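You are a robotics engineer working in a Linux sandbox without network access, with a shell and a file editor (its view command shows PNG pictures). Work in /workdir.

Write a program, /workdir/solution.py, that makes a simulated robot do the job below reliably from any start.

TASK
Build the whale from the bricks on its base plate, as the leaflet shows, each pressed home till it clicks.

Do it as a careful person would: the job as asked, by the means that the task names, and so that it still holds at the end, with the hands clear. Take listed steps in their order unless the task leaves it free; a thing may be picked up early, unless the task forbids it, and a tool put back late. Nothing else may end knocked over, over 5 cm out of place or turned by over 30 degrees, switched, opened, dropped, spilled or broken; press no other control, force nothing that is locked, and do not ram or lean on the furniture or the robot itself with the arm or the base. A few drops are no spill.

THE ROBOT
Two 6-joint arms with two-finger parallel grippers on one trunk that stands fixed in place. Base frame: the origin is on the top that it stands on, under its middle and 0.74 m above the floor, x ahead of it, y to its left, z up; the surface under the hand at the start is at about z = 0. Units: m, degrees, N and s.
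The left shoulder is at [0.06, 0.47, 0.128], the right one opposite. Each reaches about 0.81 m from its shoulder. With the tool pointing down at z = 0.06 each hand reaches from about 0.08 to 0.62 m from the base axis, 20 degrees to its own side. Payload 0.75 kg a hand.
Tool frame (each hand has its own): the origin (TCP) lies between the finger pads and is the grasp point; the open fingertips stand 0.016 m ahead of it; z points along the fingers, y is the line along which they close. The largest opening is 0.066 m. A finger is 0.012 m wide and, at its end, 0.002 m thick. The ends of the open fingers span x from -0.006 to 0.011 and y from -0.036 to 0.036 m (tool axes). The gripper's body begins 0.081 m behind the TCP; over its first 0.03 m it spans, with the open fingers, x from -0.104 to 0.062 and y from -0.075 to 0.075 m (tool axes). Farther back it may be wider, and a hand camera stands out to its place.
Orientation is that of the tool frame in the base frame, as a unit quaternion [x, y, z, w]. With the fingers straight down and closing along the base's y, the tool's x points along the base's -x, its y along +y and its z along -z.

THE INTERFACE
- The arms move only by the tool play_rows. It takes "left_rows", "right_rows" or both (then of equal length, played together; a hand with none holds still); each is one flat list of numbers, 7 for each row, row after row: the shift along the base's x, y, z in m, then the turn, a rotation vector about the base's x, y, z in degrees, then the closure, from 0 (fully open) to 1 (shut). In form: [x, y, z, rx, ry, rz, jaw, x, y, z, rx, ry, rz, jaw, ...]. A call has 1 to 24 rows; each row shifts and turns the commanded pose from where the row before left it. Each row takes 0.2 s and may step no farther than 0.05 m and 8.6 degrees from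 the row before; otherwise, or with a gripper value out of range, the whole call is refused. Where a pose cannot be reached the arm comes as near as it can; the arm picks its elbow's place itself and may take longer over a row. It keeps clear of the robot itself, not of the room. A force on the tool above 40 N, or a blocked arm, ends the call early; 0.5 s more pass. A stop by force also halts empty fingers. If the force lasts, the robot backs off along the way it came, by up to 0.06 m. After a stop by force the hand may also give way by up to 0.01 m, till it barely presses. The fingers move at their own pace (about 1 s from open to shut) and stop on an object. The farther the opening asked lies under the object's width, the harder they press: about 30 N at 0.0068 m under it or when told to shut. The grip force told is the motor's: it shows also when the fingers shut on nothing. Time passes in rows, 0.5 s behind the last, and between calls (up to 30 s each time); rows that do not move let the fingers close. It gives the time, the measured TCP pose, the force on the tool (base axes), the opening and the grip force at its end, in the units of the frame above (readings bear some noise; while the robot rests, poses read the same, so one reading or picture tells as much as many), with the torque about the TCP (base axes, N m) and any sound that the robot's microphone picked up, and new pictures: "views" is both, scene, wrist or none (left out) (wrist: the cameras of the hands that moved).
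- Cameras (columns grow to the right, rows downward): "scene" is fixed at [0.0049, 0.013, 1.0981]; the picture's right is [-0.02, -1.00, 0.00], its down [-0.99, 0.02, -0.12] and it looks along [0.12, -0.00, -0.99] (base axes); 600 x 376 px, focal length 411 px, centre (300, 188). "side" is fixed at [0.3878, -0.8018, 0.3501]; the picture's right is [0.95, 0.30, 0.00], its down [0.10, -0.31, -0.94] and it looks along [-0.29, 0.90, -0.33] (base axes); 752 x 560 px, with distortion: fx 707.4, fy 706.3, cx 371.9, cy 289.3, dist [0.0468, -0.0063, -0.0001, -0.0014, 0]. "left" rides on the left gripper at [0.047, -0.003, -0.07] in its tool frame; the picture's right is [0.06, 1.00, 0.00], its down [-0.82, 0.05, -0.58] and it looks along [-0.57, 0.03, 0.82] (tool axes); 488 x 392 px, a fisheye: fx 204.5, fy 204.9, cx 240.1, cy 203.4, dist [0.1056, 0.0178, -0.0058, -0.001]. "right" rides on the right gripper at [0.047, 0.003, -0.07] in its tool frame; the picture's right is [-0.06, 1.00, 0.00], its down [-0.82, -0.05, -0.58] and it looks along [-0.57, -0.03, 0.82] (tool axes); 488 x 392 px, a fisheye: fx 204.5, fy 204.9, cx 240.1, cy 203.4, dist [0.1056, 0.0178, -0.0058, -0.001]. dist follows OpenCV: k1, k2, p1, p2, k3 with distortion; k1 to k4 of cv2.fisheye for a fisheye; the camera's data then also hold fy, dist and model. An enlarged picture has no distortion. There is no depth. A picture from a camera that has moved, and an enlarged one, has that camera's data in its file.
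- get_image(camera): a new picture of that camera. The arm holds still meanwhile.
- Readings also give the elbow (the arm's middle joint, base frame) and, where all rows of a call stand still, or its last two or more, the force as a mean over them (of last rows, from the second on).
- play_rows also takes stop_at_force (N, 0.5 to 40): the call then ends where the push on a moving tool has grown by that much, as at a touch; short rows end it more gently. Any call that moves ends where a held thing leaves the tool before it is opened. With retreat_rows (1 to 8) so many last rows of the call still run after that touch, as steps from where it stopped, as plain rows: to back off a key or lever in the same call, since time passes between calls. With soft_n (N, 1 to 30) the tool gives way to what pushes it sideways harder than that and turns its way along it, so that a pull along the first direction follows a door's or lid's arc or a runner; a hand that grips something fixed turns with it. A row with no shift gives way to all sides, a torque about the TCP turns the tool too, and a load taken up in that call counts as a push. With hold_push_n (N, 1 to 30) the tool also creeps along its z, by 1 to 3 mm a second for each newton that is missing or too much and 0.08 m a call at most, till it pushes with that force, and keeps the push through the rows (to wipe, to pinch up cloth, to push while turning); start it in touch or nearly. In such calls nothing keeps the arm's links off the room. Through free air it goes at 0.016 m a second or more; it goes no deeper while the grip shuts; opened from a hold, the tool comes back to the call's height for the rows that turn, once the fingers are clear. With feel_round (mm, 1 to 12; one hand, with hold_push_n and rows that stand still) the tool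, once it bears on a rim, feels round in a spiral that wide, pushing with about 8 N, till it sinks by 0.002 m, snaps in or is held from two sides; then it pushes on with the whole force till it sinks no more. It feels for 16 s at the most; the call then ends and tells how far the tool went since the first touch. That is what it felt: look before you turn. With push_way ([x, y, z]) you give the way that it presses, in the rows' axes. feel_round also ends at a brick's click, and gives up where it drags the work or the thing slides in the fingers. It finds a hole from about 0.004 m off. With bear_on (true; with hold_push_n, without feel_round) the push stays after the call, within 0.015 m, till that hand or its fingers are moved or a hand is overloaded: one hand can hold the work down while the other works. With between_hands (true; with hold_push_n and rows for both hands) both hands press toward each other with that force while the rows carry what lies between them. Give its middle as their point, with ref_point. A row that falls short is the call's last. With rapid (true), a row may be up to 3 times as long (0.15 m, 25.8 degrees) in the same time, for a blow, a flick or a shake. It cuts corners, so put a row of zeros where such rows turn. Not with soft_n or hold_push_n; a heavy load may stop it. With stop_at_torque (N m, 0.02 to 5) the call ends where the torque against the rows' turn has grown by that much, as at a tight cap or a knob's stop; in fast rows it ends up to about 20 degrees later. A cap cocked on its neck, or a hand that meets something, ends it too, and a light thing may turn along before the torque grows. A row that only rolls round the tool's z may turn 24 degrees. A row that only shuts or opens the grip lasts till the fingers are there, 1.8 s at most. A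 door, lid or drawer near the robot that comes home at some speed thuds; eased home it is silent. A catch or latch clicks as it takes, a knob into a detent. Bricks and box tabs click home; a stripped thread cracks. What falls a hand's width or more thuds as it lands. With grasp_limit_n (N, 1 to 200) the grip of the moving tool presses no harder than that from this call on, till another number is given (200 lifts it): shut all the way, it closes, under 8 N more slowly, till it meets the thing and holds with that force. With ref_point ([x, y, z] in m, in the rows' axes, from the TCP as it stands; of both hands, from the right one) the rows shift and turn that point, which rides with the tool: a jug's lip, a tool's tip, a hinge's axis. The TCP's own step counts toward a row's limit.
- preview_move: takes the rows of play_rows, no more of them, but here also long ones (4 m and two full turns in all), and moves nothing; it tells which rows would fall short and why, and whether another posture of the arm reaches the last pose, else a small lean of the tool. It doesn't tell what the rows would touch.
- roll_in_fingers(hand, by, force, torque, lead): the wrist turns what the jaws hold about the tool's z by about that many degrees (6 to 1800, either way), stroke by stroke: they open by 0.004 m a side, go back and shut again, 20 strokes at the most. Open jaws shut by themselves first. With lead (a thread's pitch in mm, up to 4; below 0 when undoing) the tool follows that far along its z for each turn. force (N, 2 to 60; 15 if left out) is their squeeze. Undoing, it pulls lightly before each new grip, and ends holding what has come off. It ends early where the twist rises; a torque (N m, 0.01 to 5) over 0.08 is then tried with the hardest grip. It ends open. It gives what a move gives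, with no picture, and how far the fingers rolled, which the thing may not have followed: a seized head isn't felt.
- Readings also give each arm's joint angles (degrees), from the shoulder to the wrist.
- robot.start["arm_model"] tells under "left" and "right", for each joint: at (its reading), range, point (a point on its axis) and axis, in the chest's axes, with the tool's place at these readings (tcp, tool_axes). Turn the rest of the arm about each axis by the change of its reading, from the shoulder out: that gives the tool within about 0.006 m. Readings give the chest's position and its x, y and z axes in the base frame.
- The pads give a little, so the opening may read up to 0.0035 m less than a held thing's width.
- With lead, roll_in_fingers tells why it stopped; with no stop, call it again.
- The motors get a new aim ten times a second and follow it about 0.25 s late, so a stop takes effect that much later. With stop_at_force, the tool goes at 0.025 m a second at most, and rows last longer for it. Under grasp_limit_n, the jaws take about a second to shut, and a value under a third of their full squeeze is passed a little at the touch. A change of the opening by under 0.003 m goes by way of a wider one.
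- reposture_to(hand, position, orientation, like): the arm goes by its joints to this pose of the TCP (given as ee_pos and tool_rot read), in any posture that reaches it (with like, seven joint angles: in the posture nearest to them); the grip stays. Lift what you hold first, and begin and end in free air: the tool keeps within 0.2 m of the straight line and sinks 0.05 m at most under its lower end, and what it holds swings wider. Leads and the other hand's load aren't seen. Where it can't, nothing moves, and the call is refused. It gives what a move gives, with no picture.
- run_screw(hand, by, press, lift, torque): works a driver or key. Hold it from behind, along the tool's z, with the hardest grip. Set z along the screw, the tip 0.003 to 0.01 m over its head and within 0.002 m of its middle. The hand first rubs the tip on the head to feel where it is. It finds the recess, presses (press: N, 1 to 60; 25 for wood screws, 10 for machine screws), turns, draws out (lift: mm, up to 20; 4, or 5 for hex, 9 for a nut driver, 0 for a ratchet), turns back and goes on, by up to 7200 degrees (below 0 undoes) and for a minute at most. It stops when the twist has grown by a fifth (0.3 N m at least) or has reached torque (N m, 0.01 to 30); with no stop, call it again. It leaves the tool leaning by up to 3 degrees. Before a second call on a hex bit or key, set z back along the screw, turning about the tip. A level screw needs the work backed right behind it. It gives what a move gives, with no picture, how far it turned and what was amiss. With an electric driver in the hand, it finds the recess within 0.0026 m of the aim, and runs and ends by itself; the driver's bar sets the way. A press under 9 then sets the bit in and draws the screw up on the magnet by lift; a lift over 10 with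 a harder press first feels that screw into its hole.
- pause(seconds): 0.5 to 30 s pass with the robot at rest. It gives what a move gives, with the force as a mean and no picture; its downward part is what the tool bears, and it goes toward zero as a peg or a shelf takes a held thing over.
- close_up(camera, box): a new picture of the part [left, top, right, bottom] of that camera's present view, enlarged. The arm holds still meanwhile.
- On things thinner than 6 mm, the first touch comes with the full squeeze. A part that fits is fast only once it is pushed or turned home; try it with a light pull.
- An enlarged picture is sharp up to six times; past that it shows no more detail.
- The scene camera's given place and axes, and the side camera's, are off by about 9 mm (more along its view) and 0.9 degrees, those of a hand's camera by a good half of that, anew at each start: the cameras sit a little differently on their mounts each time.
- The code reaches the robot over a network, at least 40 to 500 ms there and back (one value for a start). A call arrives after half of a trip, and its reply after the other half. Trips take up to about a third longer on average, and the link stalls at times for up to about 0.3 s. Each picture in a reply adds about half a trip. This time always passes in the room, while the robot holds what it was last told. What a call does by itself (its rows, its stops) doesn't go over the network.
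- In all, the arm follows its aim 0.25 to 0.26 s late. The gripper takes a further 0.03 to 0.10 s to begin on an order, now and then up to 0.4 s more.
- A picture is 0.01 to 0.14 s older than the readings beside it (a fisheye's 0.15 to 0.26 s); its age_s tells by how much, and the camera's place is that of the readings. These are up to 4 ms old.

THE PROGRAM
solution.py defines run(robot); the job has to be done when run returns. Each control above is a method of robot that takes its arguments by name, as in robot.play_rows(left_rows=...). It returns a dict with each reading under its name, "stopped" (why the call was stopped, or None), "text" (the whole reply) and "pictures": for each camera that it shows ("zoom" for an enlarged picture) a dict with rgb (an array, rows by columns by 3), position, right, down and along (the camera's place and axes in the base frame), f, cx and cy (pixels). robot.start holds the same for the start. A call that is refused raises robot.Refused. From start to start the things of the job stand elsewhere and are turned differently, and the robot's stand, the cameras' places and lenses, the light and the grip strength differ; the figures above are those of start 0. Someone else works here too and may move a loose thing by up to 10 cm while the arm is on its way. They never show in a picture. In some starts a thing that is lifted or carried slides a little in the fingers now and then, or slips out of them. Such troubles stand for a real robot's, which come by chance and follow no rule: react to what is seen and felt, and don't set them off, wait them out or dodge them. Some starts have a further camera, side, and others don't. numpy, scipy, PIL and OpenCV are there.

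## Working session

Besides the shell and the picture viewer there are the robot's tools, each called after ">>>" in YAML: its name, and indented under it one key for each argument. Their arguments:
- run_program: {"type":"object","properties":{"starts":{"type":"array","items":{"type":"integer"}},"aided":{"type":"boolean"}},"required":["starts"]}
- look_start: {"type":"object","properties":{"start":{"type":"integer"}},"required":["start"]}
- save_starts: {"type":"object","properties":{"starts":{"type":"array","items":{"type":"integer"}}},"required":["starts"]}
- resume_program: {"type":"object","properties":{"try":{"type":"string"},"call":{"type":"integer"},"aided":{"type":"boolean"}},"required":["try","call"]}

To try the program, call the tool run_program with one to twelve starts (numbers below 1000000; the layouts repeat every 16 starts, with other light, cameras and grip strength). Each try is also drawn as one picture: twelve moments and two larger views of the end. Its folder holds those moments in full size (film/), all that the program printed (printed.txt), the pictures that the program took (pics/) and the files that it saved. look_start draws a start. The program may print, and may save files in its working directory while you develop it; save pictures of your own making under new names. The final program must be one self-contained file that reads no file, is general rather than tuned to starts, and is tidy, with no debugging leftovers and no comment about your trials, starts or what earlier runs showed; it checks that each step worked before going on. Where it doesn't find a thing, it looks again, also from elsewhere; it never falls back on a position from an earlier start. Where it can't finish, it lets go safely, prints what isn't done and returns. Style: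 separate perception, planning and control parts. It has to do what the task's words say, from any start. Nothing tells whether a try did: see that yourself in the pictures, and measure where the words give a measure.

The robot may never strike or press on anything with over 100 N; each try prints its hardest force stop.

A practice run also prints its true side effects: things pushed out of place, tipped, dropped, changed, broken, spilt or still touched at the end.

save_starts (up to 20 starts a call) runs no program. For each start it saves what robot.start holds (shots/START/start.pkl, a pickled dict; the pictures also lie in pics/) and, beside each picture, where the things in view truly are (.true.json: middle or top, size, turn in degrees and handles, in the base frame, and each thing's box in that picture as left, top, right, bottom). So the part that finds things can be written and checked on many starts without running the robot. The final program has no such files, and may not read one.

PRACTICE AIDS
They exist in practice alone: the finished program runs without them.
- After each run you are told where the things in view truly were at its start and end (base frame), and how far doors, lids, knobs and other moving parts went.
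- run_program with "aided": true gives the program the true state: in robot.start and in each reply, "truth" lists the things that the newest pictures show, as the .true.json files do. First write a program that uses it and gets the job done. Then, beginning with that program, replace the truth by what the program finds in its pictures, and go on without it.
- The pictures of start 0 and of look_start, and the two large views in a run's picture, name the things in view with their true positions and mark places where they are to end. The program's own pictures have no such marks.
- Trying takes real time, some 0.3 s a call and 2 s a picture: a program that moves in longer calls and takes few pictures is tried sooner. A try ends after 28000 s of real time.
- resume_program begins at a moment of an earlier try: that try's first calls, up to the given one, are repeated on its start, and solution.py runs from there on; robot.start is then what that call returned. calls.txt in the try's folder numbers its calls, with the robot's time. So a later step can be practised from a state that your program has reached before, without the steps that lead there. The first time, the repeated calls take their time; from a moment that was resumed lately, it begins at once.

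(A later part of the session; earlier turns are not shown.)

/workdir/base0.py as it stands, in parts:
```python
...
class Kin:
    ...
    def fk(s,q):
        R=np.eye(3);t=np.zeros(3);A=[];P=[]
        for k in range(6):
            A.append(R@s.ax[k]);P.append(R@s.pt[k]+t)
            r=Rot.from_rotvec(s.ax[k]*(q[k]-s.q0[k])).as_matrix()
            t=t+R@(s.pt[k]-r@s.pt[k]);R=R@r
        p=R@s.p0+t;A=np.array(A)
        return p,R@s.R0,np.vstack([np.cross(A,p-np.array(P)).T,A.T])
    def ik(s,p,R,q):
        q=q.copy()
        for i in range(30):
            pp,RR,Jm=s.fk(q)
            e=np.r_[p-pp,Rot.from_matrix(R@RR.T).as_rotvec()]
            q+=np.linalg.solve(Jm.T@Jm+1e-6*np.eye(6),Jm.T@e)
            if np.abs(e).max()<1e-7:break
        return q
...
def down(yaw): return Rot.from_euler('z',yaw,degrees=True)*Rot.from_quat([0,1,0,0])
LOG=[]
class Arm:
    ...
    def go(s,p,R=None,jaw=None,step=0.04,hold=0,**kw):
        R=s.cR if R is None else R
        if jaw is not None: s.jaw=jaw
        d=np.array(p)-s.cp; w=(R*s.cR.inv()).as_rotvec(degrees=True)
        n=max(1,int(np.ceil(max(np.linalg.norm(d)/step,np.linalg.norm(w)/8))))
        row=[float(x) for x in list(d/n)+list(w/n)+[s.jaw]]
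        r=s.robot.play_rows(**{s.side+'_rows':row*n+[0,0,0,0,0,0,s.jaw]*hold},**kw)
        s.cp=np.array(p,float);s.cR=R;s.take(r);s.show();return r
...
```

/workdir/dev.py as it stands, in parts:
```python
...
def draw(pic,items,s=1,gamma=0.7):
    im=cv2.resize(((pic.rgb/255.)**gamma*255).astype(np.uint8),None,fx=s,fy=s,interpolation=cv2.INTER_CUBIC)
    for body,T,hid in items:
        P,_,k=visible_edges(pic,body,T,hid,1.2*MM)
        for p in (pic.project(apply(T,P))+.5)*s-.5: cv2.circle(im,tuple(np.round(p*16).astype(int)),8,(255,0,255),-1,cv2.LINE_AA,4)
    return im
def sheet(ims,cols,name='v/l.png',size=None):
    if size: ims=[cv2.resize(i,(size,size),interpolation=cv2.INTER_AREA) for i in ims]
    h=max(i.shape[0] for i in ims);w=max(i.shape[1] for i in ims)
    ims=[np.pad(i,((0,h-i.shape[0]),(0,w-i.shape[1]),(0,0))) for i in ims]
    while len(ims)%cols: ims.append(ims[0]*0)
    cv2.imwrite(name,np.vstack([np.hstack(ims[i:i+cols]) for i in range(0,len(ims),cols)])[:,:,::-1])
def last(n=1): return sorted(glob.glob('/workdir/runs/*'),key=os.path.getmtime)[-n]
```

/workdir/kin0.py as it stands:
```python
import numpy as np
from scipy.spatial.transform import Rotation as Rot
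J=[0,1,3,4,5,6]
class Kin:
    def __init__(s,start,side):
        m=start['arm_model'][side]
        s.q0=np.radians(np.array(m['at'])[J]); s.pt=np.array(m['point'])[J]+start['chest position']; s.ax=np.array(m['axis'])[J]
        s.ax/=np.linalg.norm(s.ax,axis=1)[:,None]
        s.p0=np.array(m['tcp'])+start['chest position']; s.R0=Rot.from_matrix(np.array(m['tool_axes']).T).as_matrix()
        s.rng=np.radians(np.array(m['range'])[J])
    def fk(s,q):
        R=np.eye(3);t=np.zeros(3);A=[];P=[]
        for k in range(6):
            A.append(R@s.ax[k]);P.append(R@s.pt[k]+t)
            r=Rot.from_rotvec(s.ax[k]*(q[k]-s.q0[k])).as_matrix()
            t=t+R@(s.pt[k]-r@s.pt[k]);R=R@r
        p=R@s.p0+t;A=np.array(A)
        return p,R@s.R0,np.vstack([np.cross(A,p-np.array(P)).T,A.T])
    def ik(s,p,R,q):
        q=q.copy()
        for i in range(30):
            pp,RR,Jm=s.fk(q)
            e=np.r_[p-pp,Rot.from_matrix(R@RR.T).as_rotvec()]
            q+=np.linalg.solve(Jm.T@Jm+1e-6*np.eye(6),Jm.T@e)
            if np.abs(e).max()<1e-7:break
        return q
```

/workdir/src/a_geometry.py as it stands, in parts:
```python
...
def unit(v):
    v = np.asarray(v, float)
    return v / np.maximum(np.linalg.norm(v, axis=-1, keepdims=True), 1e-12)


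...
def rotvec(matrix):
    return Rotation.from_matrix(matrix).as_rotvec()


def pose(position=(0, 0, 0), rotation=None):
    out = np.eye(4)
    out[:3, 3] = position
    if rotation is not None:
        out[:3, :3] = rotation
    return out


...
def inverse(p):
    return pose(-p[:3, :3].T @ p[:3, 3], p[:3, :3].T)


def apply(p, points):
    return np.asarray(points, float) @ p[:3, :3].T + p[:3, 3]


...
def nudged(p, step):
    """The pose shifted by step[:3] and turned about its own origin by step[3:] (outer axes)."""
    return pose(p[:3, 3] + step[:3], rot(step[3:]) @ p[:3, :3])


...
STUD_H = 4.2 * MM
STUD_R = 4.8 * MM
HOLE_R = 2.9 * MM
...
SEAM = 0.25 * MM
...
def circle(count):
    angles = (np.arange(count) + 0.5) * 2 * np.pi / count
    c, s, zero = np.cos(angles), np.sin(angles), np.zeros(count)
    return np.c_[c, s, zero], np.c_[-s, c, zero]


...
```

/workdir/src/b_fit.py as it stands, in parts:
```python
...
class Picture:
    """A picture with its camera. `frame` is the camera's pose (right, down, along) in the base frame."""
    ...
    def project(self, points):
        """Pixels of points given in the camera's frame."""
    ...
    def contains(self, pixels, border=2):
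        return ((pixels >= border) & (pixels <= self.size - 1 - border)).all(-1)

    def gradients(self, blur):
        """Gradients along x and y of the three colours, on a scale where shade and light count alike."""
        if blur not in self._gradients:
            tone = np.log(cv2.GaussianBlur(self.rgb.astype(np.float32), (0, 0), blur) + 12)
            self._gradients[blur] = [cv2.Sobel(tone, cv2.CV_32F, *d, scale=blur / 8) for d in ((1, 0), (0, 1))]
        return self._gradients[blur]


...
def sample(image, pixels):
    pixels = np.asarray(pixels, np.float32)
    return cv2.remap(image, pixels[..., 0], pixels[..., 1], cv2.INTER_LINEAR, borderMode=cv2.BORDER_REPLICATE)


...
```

```bash
cd /workdir; cat base0.py > solution.py; cat >> solution.py <<'EOF'
def run(robot):
    a=Arm(robot,'left'); b=Arm(robot,'right'); a.show=b.show=lambda:None
    b.go([0.3,-0.4,0.25],down(0))
    for P in ([0.30,0.01,0.09],[0.25,0.2,0.09]):
        a.go(P,down(0)); q0=a.K.ik(a.cp,a.cR.as_matrix(),a.q)
        for j in range(6):
            for d in list(np.arange(0.3,2.5,0.3))+list(np.arange(2.1,-2.5,-0.3))+list(np.arange(-2.1,0.1,0.3)):
                q=q0.copy();q[j]+=np.radians(d);p,R,_=a.K.fk(q)
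                a.go(p,Rot.from_matrix(R))
                LOG.append((j,q,a.q,a.r['left_force'],a.r['left_moment'],a.r['clock']))
    pickle.dump(LOG,open('log.pkl','wb'))
EOF
```

```text
(no output)
```

>>> run_program:
  starts: [2]

```text
start 2: the program ran to its end; ended at 320 s after 387 calls; force stops 0; side effects: none; picture: runs/008_start2/film.png
truly, at the start (base frame, m): light green base plate middle [0.304, 0.008, 0.013], turned 174.0 degrees; white two-by-four brick middle [0.121, 0.157, 0.012], turned 130.0 degrees; white two-by-three brick middle [0.358, 0.122, 0.02], turned 169.0 degrees; grey two-by-six building plate middle [0.14, -0.087, 0.005], turned -146.0 degrees; red two-by-two building plate middle [0.18, 0.003, 0.005], turned -161.0 degrees; blue two-by-four building plate middle [0.364, 0.479, 0.005], turned 8.0 degrees; blue two-by-four brick middle [0.092, -0.245, 0.012], turned -120.0 degrees; blue two-by-two sloped brick middle [0.169, 0.373, 0.012], turned -115.0 degrees; blue two-by-two brick middle [0.317, -0.313, 0.02], turned 30.0 degrees; grey two-by-four building plate middle [0.268, 0.155, 0.013], turned -155.0 degrees; blue two-by-two sloped brick middle [0.405, 0.371, 0.02], turned -152.0 degrees; light blue round brick middle [0.414, 0.186, 0.02], turned -172.0 degrees; white round plate middle [0.405, -0.291, 0.013], turned 135.0 degrees; building board middle [0.335, 0.02, 0.007], turned -90.0 degrees; whale leaflet middle [0.599, 0.012, 0.133], turned -92.0 degrees
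truly, at the end (base frame, m): light green base plate middle [0.304, 0.008, 0.013], turned 174.0 degrees; white two-by-four brick middle [0.121, 0.157, 0.012], turned 130.0 degrees; white two-by-three brick middle [0.358, 0.122, 0.02], turned 169.0 degrees; grey two-by-six building plate middle [0.14, -0.087, 0.005], turned -146.0 degrees; red two-by-two building plate middle [0.18, 0.003, 0.005], turned -161.0 degrees; blue two-by-four building plate middle [0.364, 0.479, 0.005], turned 8.0 degrees; blue two-by-four brick middle [0.092, -0.245, 0.012], turned -120.0 degrees; blue two-by-two sloped brick middle [0.169, 0.373, 0.012], turned -115.0 degrees; blue two-by-two brick middle [0.317, -0.313, 0.02], turned 30.0 degrees; grey two-by-four building plate middle [0.268, 0.155, 0.013], turned -155.0 degrees; blue two-by-two sloped brick middle [0.405, 0.371, 0.02], turned -152.0 degrees; light blue round brick middle [0.414, 0.186, 0.02], turned -172.0 degrees; white round plate middle [0.405, -0.291, 0.013], turned 135.0 degrees; building board middle [0.335, 0.02, 0.007], turned -90.0 degrees; whale leaflet middle [0.599, 0.012, 0.133], turned -92.0 degrees
```

```bash
cd /workdir; python3 -c "import matplotlib; print(matplotlib.__version__)"; cat > plot.py <<'EOF'
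import cv2,numpy as np
COL=[(200,0,0),(0,150,0),(0,0,220),(200,140,0),(160,0,180),(0,160,170),(90,90,90)]
def panel(series,title='',w=600,h=200,dots=False):
    im=np.full((h,w,3),255,np.uint8)
    xs=np.concatenate([s[0] for s in series]);ys=np.concatenate([s[1] for s in series])
    x0,x1,y0,y1=xs.min(),xs.max()+1e-9,ys.min(),ys.max()+1e-9
    f=lambda x,y:np.c_[45+(np.asarray(x)-x0)/(x1-x0)*(w-50),h-15-(np.asarray(y)-y0)/(y1-y0)*(h-30)].astype(np.int32)
    for y in np.linspace(y0,y1,5):
        p=f([x0,x1],[y,y]);cv2.line(im,tuple(p[0]),tuple(p[1]),(225,)*3);cv2.putText(im,'%.2f'%y,(0,p[0][1]+4),0,.35,(0,0,0))
    for x in np.linspace(x0,x1,5): cv2.putText(im,'%.1f'%x,(f([x],[y0])[0][0]-20,h-2),0,.35,(0,0,0))
    for k,s in enumerate(series):
        if dots:
            for p in f(*s[:2]): cv2.circle(im,tuple(p),2,COL[k%7],-1)
        else: cv2.polylines(im,[f(*s[:2])],False,COL[k%7],1,cv2.LINE_AA)
    cv2.putText(im,title,(50,12),0,.45,(0,0,0))
    return im
EOF
python3 - <<'EOF'
from dev import *
from plot import *
L=pickle.load(open(last()+'/log.pkl','rb'))
qc=np.degrees([l[1] for l in L]);q=np.degrees([l[2] for l in L]);F=np.array([l[3] for l in L]);M=np.array([l[4] for l in L])
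ims=[]
for j in range(7):
  for s in (slice(0,192),slice(192,384)):
    x=np.arange(192)
    ims.append(panel([(x,qc[s,j]),(x,q[s,j])],f'j{j}',700,170) if j<6 else panel([(x,F[s,k]) for k in range(3)],'F',700,170))
sheet(ims,2)
EOF
```

```text
Traceback (most recent call last):
  File "<string>", line 1, in <module>
    import matplotlib; print(matplotlib.__version__)
    ^^^^^^^^^^^^^^^^^
ModuleNotFoundError: No module named 'matplotlib'
```

View /workdir/v/l.png

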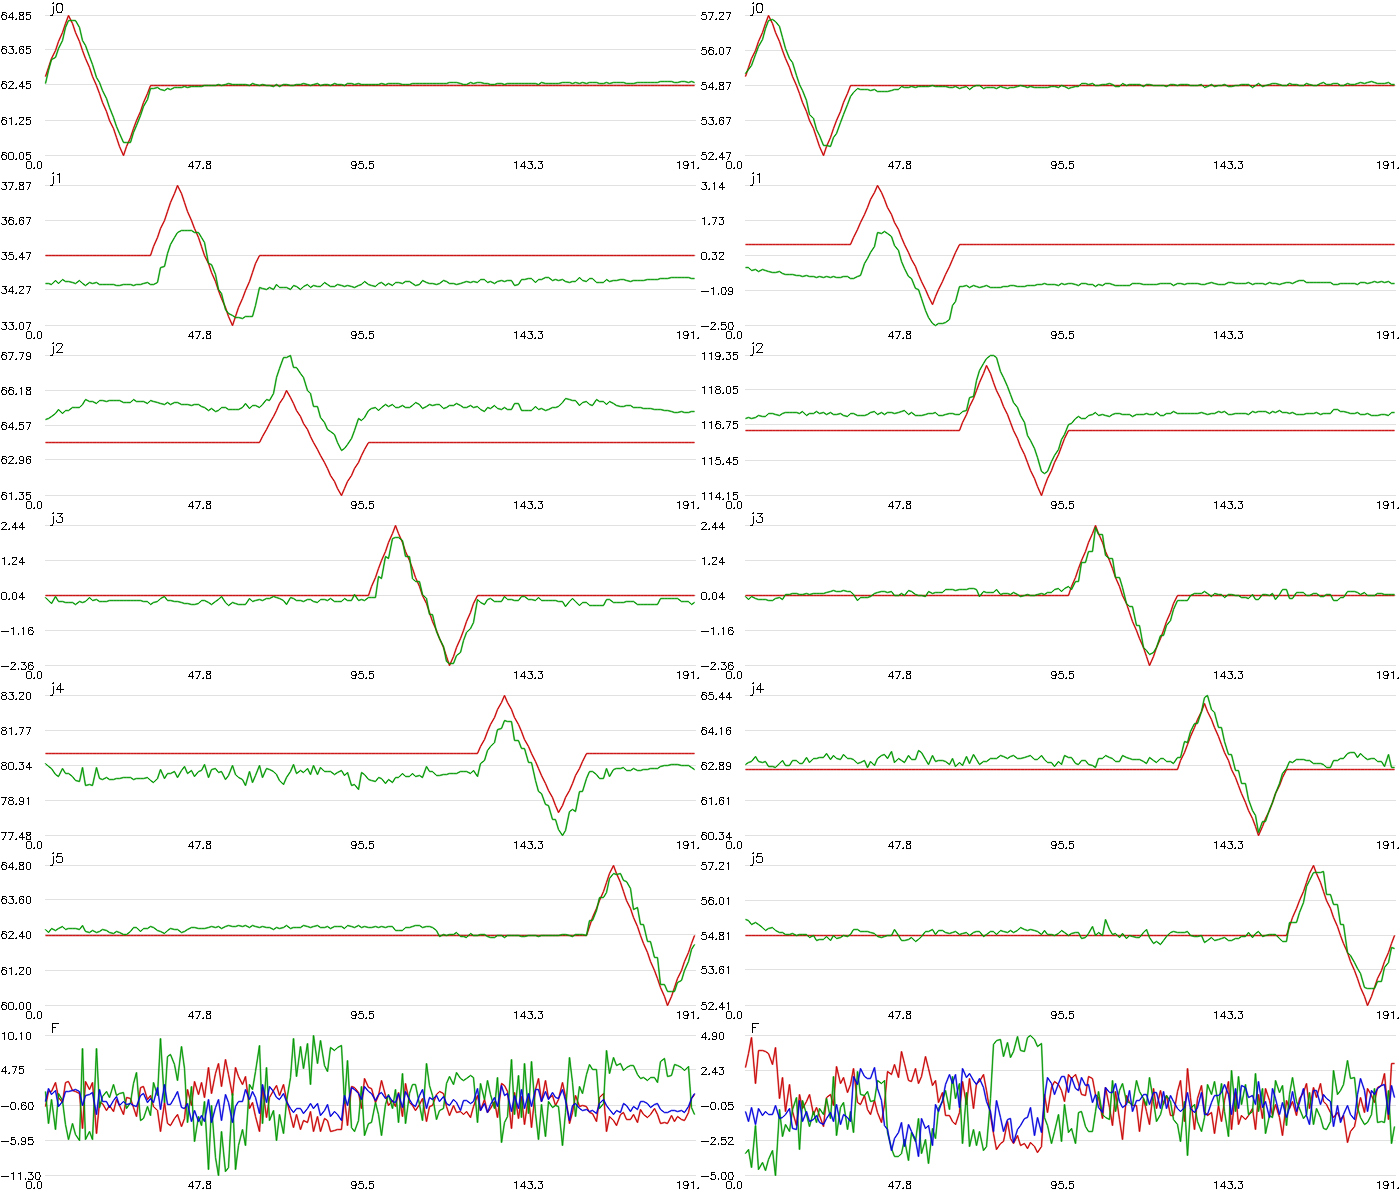

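```bash
cd /workdir; python3 - <<'EOF'
from dev import *
from plot import *
from kin0 import Kin
L=pickle.load(open(last()+'/log.pkl','rb'));K=Kin(pickle.load(open('shots/2/start.pkl','rb')),'left')
E=np.array([(K.fk(l[2])[0]-K.fk(l[1])[0])*1e3 for l in L])
ims=[]
for s in (slice(0,192),slice(192,384)):
    q1=L[s][100][1][0]; rad=np.array([np.cos(q1),-np.sin(q1),0]); tan=np.array([np.sin(q1),np.cos(q1),0])
    x=np.arange(192)
    ims.append(panel([(x,E[s]@rad),(x,E[s]@tan),(x,E[s,2])],'err radial(red) tangential(green) z(blue)',1400,300))
sheet(ims,1)
EOF
```

```text
(no output)
```

View /workdir/v/l.png

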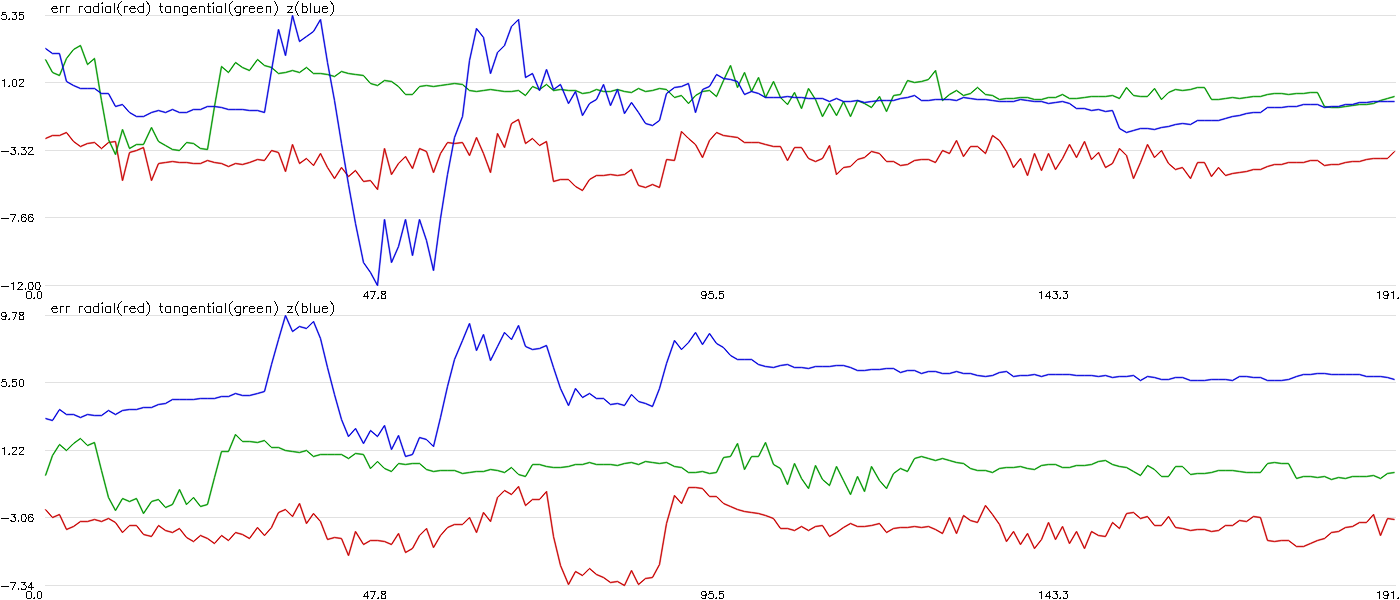

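```bash
cd /workdir
cat base0.py > solution.py; cat >> solution.py <<'EOF'
def run(robot):
    A={'left':Arm(robot,'left'),'right':Arm(robot,'right')}
    for side,a in A.items():
        a.show=lambda:None
        a.go([0.33,0.42 if side=='left' else -0.42,0.2],down(0))
    for side,a in A.items():
        for jaw in (0,0.25,0.5,0.75,1):
            a.go(a.cp,jaw=jaw); r=a.go(a.cp,hold=2,views='wrist' if jaw==1 else 'none')
            z=robot.close_up(camera=side,box=[130,110,350,330])
            LOG.append((side,r,z['pictures']['zoom']))
    pickle.dump(LOG,open('log.pkl','wb'))
EOF
```

```text
(no output)
```

>>> run_program:
  starts: [2,5,13]

```text
start 2: the program ran to its end; ended at 28 s after 32 calls; force stops 0; side effects: none; picture: runs/009_start2/film.png
truly, at the start (base frame, m): light green base plate middle [0.304, 0.008, 0.013], turned 174.0 degrees; white two-by-four brick middle [0.121, 0.157, 0.012], turned 130.0 degrees; white two-by-three brick middle [0.358, 0.122, 0.02], turned 169.0 degrees; grey two-by-six building plate middle [0.14, -0.087, 0.005], turned -146.0 degrees; red two-by-two building plate middle [0.18, 0.003, 0.005], turned -161.0 degrees; blue two-by-four building plate middle [0.364, 0.479, 0.005], turned 8.0 degrees; blue two-by-four brick middle [0.092, -0.245, 0.012], turned -120.0 degrees; blue two-by-two sloped brick middle [0.169, 0.373, 0.012], turned -115.0 degrees; blue two-by-two brick middle [0.317, -0.313, 0.02], turned 30.0 degrees; grey two-by-four building plate middle [0.268, 0.155, 0.013], turned -155.0 degrees; blue two-by-two sloped brick middle [0.405, 0.371, 0.02], turned -152.0 degrees; light blue round brick middle [0.414, 0.186, 0.02], turned -172.0 degrees; white round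 plate middle [0.405, -0.291, 0.013], turned 135.0 degrees; building board middle [0.335, 0.02, 0.007], turned -90.0 degrees; whale leaflet middle [0.599, 0.012, 0.133], turned -92.0 degrees
truly, at the end (base frame, m): light green base plate middle [0.304, 0.008, 0.013], turned 174.0 degrees; white two-by-four brick middle [0.121, 0.157, 0.012], turned 130.0 degrees; white two-by-three brick middle [0.358, 0.122, 0.02], turned 169.0 degrees; grey two-by-six building plate middle [0.14, -0.087, 0.005], turned -146.0 degrees; red two-by-two building plate middle [0.18, 0.003, 0.005], turned -161.0 degrees; blue two-by-four building plate middle [0.364, 0.479, 0.005], turned 8.0 degrees; blue two-by-four brick middle [0.092, -0.245, 0.012], turned -120.0 degrees; blue two-by-two sloped brick middle [0.169, 0.373, 0.012], turned -115.0 degrees; blue two-by-two brick middle [0.317, -0.313, 0.02], turned 30.0 degrees; grey two-by-four building plate middle [0.268, 0.155, 0.013], turned -155.0 degrees; blue two-by-two sloped brick middle [0.405, 0.371, 0.02], turned -152.0 degrees; light blue round brick middle [0.414, 0.186, 0.02], turned -172.0 degrees; white round plate middle [0.405, -0.291, 0.013], turned 135.0 degrees; building board middle [0.335, 0.02, 0.007], turned -90.0 degrees

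start 5: the program ran to its end; ended at 37 s after 32 calls; force stops 0; side effects: none; picture: runs/009_start5/film.png
truly, at the start (base frame, m): light green base plate middle [0.374, -0.121, 0.013], turned 57.0 degrees; white two-by-four brick middle [0.394, 0.16, 0.02], turned -1.0 degrees; white two-by-three brick middle [0.36, 0.279, 0.02], turned -117.0 degrees; grey two-by-six building plate middle [0.162, -0.348, 0.005], turned -118.0 degrees; red two-by-two building plate middle [0.136, 0.002, 0.005], turned 106.0 degrees; blue two-by-four building plate middle [0.247, 0.067, 0.013], turned -2.0 degrees; blue two-by-four brick middle [0.353, -0.399, 0.02], turned 159.0 degrees; blue two-by-two sloped brick middle [0.164, 0.189, 0.012], turned 52.0 degrees; blue two-by-two brick middle [0.092, -0.181, 0.012], turned 95.0 degrees; grey two-by-four building plate middle [0.235, 0.396, 0.005], turned 166.0 degrees; blue two-by-two sloped brick middle [0.26, 0.136, 0.02], turned 10.0 degrees; light blue round brick middle [0.33, 0.048, 0.02], turned -90.0 degrees; white round plate middle [0.283, -0.333, 0.013], turned -141.0 degrees
truly, at the end (base frame, m): light green base plate middle [0.374, -0.121, 0.013], turned 57.0 degrees; white two-by-four brick middle [0.394, 0.16, 0.02], turned -1.0 degrees; white two-by-three brick middle [0.36, 0.279, 0.02], turned -117.0 degrees; grey two-by-six building plate middle [0.162, -0.348, 0.005], turned -118.0 degrees; red two-by-two building plate middle [0.136, 0.002, 0.005], turned 106.0 degrees; blue two-by-four building plate middle [0.247, 0.067, 0.013], turned -2.0 degrees; blue two-by-four brick middle [0.353, -0.399, 0.02], turned 159.0 degrees; blue two-by-two sloped brick middle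 [0.164, 0.189, 0.012], turned 52.0 degrees; blue two-by-two brick middle [0.092, -0.181, 0.012], turned 95.0 degrees; grey two-by-four building plate middle [0.235, 0.396, 0.005], turned 166.0 degrees; blue two-by-two sloped brick middle [0.26, 0.136, 0.02], turned 10.0 degrees; light blue round brick middle [0.33, 0.048, 0.02], turned -90.0 degrees; white round plate middle [0.283, -0.333, 0.013], turned -141.0 degrees; building board middle [0.335, -0.08, 0.007], turned -90.0 degrees; whale leaflet middle [0.614, -0.084, 0.133], turned -89.0 degrees

start 13: the program ran to its end; ended at 26 s after 32 calls; force stops 0; side effects: none; picture: runs/009_start13/film.png
truly, at the start (base frame, m): light green base plate middle [0.326, -0.146, 0.013], turned 87.0 degrees; white two-by-four brick middle [0.09, 0.16, 0.012], turned 74.0 degrees; white two-by-three brick middle [0.318, 0.274, 0.02], turned -151.0 degrees; grey two-by-six building plate middle [0.124, -0.235, 0.005], turned 104.0 degrees; red two-by-two building plate middle [0.387, -0.349, 0.013], turned -89.0 degrees; blue two-by-four building plate middle [0.383, 0.41, 0.005], turned -109.0 degrees; blue two-by-four brick middle [0.308, -0.41, 0.02], turned -138.0 degrees; blue two-by-two sloped brick middle [0.261, 0.379, 0.012], turned 46.0 degrees; blue two-by-two brick middle [0.228, -0.038, 0.02], turned -88.0 degrees; grey two-by-four building plate middle [0.393, -0.016, 0.013], turned 64.0 degrees; blue two-by-two sloped brick middle [0.306, 0.215, 0.02], turned -100.0 degrees; light blue round brick middle [0.261, 0.136, 0.02], turned 32.0 degrees; white round plate middle [0.231, -0.435, 0.013], turned 79.0 degrees; building board middle [0.335, -0.08, 0.007], turned -90.0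 degrees; whale leaflet middle [0.599, -0.09, 0.133], turned -91.0 degrees
truly, at the end (base frame, m): light green base plate middle [0.326, -0.146, 0.013], turned 87.0 degrees; white two-by-four brick middle [0.09, 0.16, 0.012], turned 74.0 degrees; white two-by-three brick middle [0.318, 0.274, 0.02], turned -151.0 degrees; grey two-by-six building plate middle [0.124, -0.235, 0.005], turned 104.0 degrees; red two-by-two building plate middle [0.387, -0.349, 0.013], turned -89.0 degrees; blue two-by-four building plate middle [0.383, 0.41, 0.005], turned -109.0 degrees; blue two-by-four brick middle [0.308, -0.41, 0.02], turned -138.0 degrees; blue two-by-two sloped brick middle [0.261, 0.379, 0.012], turned 46.0 degrees; blue two-by-two brick middle [0.228, -0.038, 0.02], turned -88.0 degrees; grey two-by-four building plate middle [0.393, -0.016, 0.013], turned 64.0 degrees; blue two-by-two sloped brick middle [0.306, 0.215, 0.02], turned -100.0 degrees; light blue round brick middle [0.261, 0.136, 0.02], turned 32.0 degrees; white round plate middle [0.231, -0.435, 0.013], turned 79.0 degrees; building board middle [0.335, -0.08, 0.007], turned -90.0 degrees; whale leaflet middle [0.599, -0.09, 0.133], turned -91.0 degrees
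```

```bash
cd /workdir; python3 - <<'EOF'
from dev import *
L=pickle.load(open('runs/009_start5/log.pkl','rb'))
print([l[1][l[0]+'_grip_width'] for l in L])
ims=[((l[2]['rgb']/255.)**.5*255).astype(np.uint8) for l in L]
sheet([ims[i] for i in (0,2,4,5,7,9)],3)
EOF
```

```text
[0.0661, 0.05, 0.0328, 0.0168, 0.0, 0.0661, 0.05, 0.0331, 0.0171, 0.0001]
```

View /workdir/v/l.png

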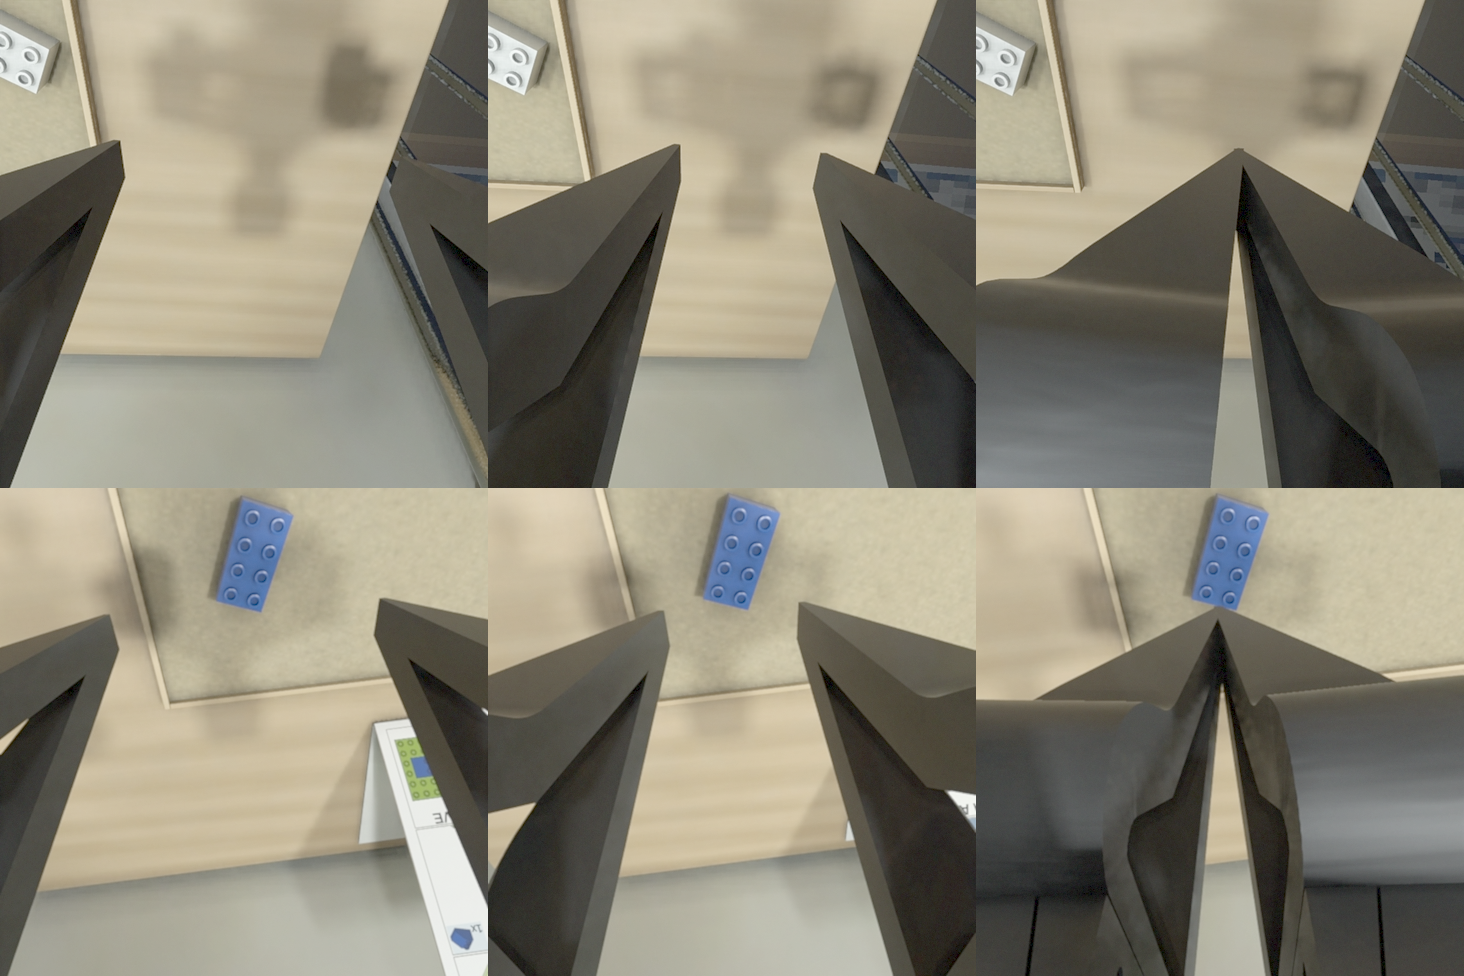

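```bash
cd /workdir; cat > t6.py <<'EOF'
from dev import *
from scipy.optimize import least_squares
D=[]
for k,st in enumerate((2,5,13)):
    for side,r,z in pickle.load(open(f'runs/009_start{st}/log.pkl','rb')):
        w=r[side+'_grip_width']
        if w<0.01: continue
        tool=pose(r[side+'_ee_pos'],Rotation.from_quat(r[side+'_tool_rot']).as_matrix());pic=Picture(z)
        D.append((2*k+(side=='right'),w,pic,inverse(tool)@pic.frame))
M0=[pose(np.mean([d[3][:3,3] for d in D if d[0]%2==s],0),Rotation.from_matrix([d[3][:3,:3] for d in D if d[0]%2==s]).mean().as_matrix()) for s in (0,1)]
print([(m[:3,3]*1e3,rotvec(m[:3,:3])/DEG) for m in M0])
def lines(m,w):
    # m: half width, far dir dx,dy ; outer start y, outer dir dx,dy ; gap
    out=[]
    for s in (-1,1):
        f=np.array([1,s,1.])
        y=w/2+m[6]*MM
        A=np.array([m[0]*MM,y,.016]);B=np.array([-m[0]*MM,y,.016])
        out+=[(A*f,B*f),(B*f,(B+.03*np.array([m[1],m[2],-1]))*f),((A+[0,m[3]*MM,0])*f,(A+[0,m[3]*MM,0]+.02*np.array([m[4],m[5],-1]))*f)]
    u=np.linspace(.12,.88,14)[:,None]
    return np.concatenate([a+u*(b-a) for a,b in out]),np.concatenate([np.tile(unit(b-a),(14,1)) for a,b in out])
def proj(x,d,P): return d[2].project(apply(inverse(nudged(M0[d[0]%2],x[7+6*d[0]:13+6*d[0]])),P))
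x=np.r_[5,-.1,.03,.5,.3,.5,0,np.zeros(36)]
# initial lateral / vertical offsets by search on the dark silhouette
for c in range(6):
    best=[]
    for dx in np.arange(-10,11,1.):
        for dy in np.arange(-10,11,1.):
            xx=x.copy();xx[7+6*c:9+6*c]=dx*MM,dy*MM;sc=0
            for d in D:
                if d[0]==c:
                    P,T=lines(xx,d[1]);p=proj(xx,d,P);n=unit(proj(xx,d,P+1e-4*T)-p)@[[0,1],[-1,0]]
                    g=d[2].rgb[...,1].astype(np.float32)
                    sc+=np.abs(np.log(sample(g,(p+4*n)[None])+10)-np.log(sample(g,(p-4*n)[None])+10)).sum()
            best.append((sc,dx,dy))
    x[7+6*c:9+6*c]=np.array(max(best)[1:])*MM
for reach in (14,10,8,5,3,2,2):
    C=[]
    for d in D:
        P,T=lines(x,d[1]);p=proj(x,d,P);n=unit(proj(x,d,P+1e-4*T)-p)@[[0,1],[-1,0]]
        st=np.arange(-reach,reach+.1,.25);gx,gy=(sample(g,p[:,None]+st[:,None]*n[:,None]) for g in d[2].gradients(1.0))
        a=np.abs((gx*n[:,None,:1]+gy*n[:,None,1:]).sum(2));k=a.argmax(1)
        C.append((p+st[k][:,None]*n,n,(a.max(1)>.3)&d[2].contains(p,5)))
    def res(x):
        o=[(((proj(x,d,lines(x,d[1])[0])-c[0])*c[1]).sum(1)*c[2]) for d,c in zip(D,C)]
        m=x[7:].reshape(6,6)
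        return np.r_[np.concatenate(o)/.5,(m[:,:3]/.003).ravel(),(m[:,3:]/(.3*DEG)).ravel()]
    s=least_squares(res,x,loss='soft_l1',x_scale=np.r_[1,.1,.1,1,.1,.1,1,np.full(36,.003)]);x=s.x
    print(reach,np.round(x[:7],3).tolist(),np.median(np.abs(s.fun))*.5,s.fun.std()*.5)
m=x[7:].reshape(6,6);print(np.c_[m[:,:3]*1e3,m[:,3:]/DEG])
ims=[]
for d in D[8:16:2]+D[18:22:2]:
    im=((d[2].rgb/255.)**.5*255).astype(np.uint8)
    for p in proj(x,d,lines(x,d[1])[0]): cv2.circle(im,tuple(np.round(p*16).astype(int)),16,(255,0,255),-1,cv2.LINE_AA,4)
    ims.append(im[60:400])
sheet(ims,3)
EOF
python3 t6.py
```

```text
[(array([ 47.97,  -3.11, -69.58]), array([-28.03, -26.41,  83.63])), (array([ 47.05,   3.15, -70.28]), array([-26.81, -28.57,  90.23]))]
14 [5.075, -0.323, 0.093, 1.438, 0.187, 0.471, 0.032] 0.24416151492636418 1.9626718473462241
10 [4.859, -0.369, 0.104, 1.973, 0.21, 0.419, 0.012] 0.23436707773466212 1.4354664982255962
8 [4.886, -0.369, 0.104, 1.737, 0.203, 0.44, 0.009] 0.24190853278727553 1.1503973891500026
5 [4.878, -0.365, 0.103, 1.845, 0.203, 0.435, 0.016] 0.2442563711988208 0.5924898189009521
3 [4.887, -0.365, 0.103, 1.801, 0.202, 0.441, 0.016] 0.24284292132198368 0.39502379331081394
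2 [4.882, -0.364, 0.102, 1.837, 0.203, 0.438, 0.02] 0.24730522531019605 0.34377027677409955
2 [4.9, -0.363, 0.102, 1.751, 0.201, 0.445, 0.02] 0.24699117027183734 0.3406199494340895
[[ -1.08  -0.61  -3.91   0.02   0.01  -0.04]
 [ -0.19  -0.15  -2.19  -0.05  -0.     0.17]
 [ -2.24  -4.78   4.63  -0.54   0.2   -0.36]
 [ -4.81   0.02  -2.31   0.23  -0.06   0.2 ]
 [-10.57  -1.17  -1.94  -0.41  -0.12  -0.25]
 [  2.7    1.99   5.51   0.09  -0.27   0.43]]
```

```bash
cd /workdir; python3 - <<'EOF'
from dev import *
for side in ('left','right'):
    X=[]
    for i in range(16):
        s=pickle.load(open(f'shots/{i}/start.pkl','rb'));m=s['arm_model'][side]
        C=pose(s['chest position'],np.array(s['chest axes']).T)
        tool=pose(s[side+'_ee_pos'],Rotation.from_matrix(C[:3,:3]@np.array(m['tool_axes']).T).as_matrix())
        M=inverse(tool)@Picture(s['pictures'][side]).frame
        X.append(np.r_[M[:3,3]*1e3,rotvec(M[:3,:3])/DEG,s['pictures'][side]['f'],s['pictures'][side]['cx'],(apply(C,m['tcp'])-s[side+'_ee_pos'])*1e3])
    print(np.mean(X,0),np.std(X,0))
for i in range(16):
    p=pickle.load(open(f'shots/{i}/start.pkl','rb'))['pictures'];c=p['scene'];print(i,c['position'],c['f'],c['rgb'].shape,c.get('model'),p['left']['f'],p['left']['rgb'].shape,p['left'].get('model'),'| side',p['side']['position'])
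EOF
```

```text
[ 47.6   -2.91 -69.8  -28.05 -26.43  83.64 204.5  240.1   -0.05   0.01  -0.  ] [0.79 0.33 0.57 0.04 0.05 0.05 0.   0.   0.16 0.15 0.18]
[ 47.17   2.85 -70.39 -26.85 -28.5   90.22 204.5  240.1    0.04   0.03   0.01] [0.35 0.31 0.15 0.04 0.05 0.05 0.   0.   0.14 0.13 0.12]
0 [0.   0.01 1.1 ] 410.6 (376, 600, 3) None 204.5 (392, 488, 3) fisheye | side [ 0.39 -0.8   0.35]
1 [ 0.09 -0.02  1.03] 516.5 (376, 600, 3) None 204.5 (392, 488, 3) fisheye | side [-0.35 -0.55  0.5 ]
2 [-0.11 -0.15  1.43] 514.5 (376, 600, 3) None 204.5 (392, 488, 3) fisheye | side [ 0.59 -0.76  0.39]
3 [-0.03  0.2   1.14] 389.8 (376, 600, 3) None 204.5 (392, 488, 3) fisheye | side [-0.47 -0.61  0.34]
4 [-0.1   0.01  0.63] 299.3 (376, 600, 3) None 204.5 (392, 488, 3) fisheye | side [ 0.41 -0.78  0.39]
5 [0.05 0.03 1.11] 465.1 (376, 600, 3) None 204.5 (392, 488, 3) fisheye | side [ 0.07 -0.86  0.53]
6 [ 0.26 -0.09  1.14] 499.9 (376, 600, 3) None 204.5 (392, 488, 3) fisheye | side [ 0.   -0.74  0.77]
7 [-0.01  0.09  1.14] 370.6 (376, 600, 3) None 204.5 (392, 488, 3) fisheye | side [-0.52 -0.54  0.51]
8 [-0.09  0.37  1.35] 516.5 (376, 600, 3) None 204.5 (392, 488, 3) fisheye | side [ 0.31 -0.74  0.55]
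9 [0.   0.09 1.05] 516.5 (376, 600, 3) None 204.5 (392, 488, 3) fisheye | side [-0.31 -0.59  0.38]
10 [-0.15  0.22  1.35] 516.5 (376, 600, 3) None 204.5 (392, 488, 3) fisheye | side [ 0.13 -0.76  0.41]
11 [-0.04 -0.03  1.08] 414.0 (376, 600, 3) None 204.5 (392, 488, 3) fisheye | side [-0.27 -1.05  0.55]
12 [-0.03  0.2   1.05] 349.6 (376, 600, 3) None 204.5 (392, 488, 3) fisheye | side [-0.33 -0.58  0.41]
13 [ 0.3  -0.11  1.47] 460.4 (376, 600, 3) None 204.5 (392, 488, 3) fisheye | side [ 0.02 -0.87  0.52]
14 [-0.11  0.16  1.06] 410.9 (376, 600, 3) None 204.5 (392, 488, 3) fisheye | side [-0.11 -1.11  0.59]
15 [ 0.   -0.    1.08] 490.8 (376, 600, 3) None 204.5 (392, 488, 3) fisheye | side [-0.43 -0.47  0.5 ]
```

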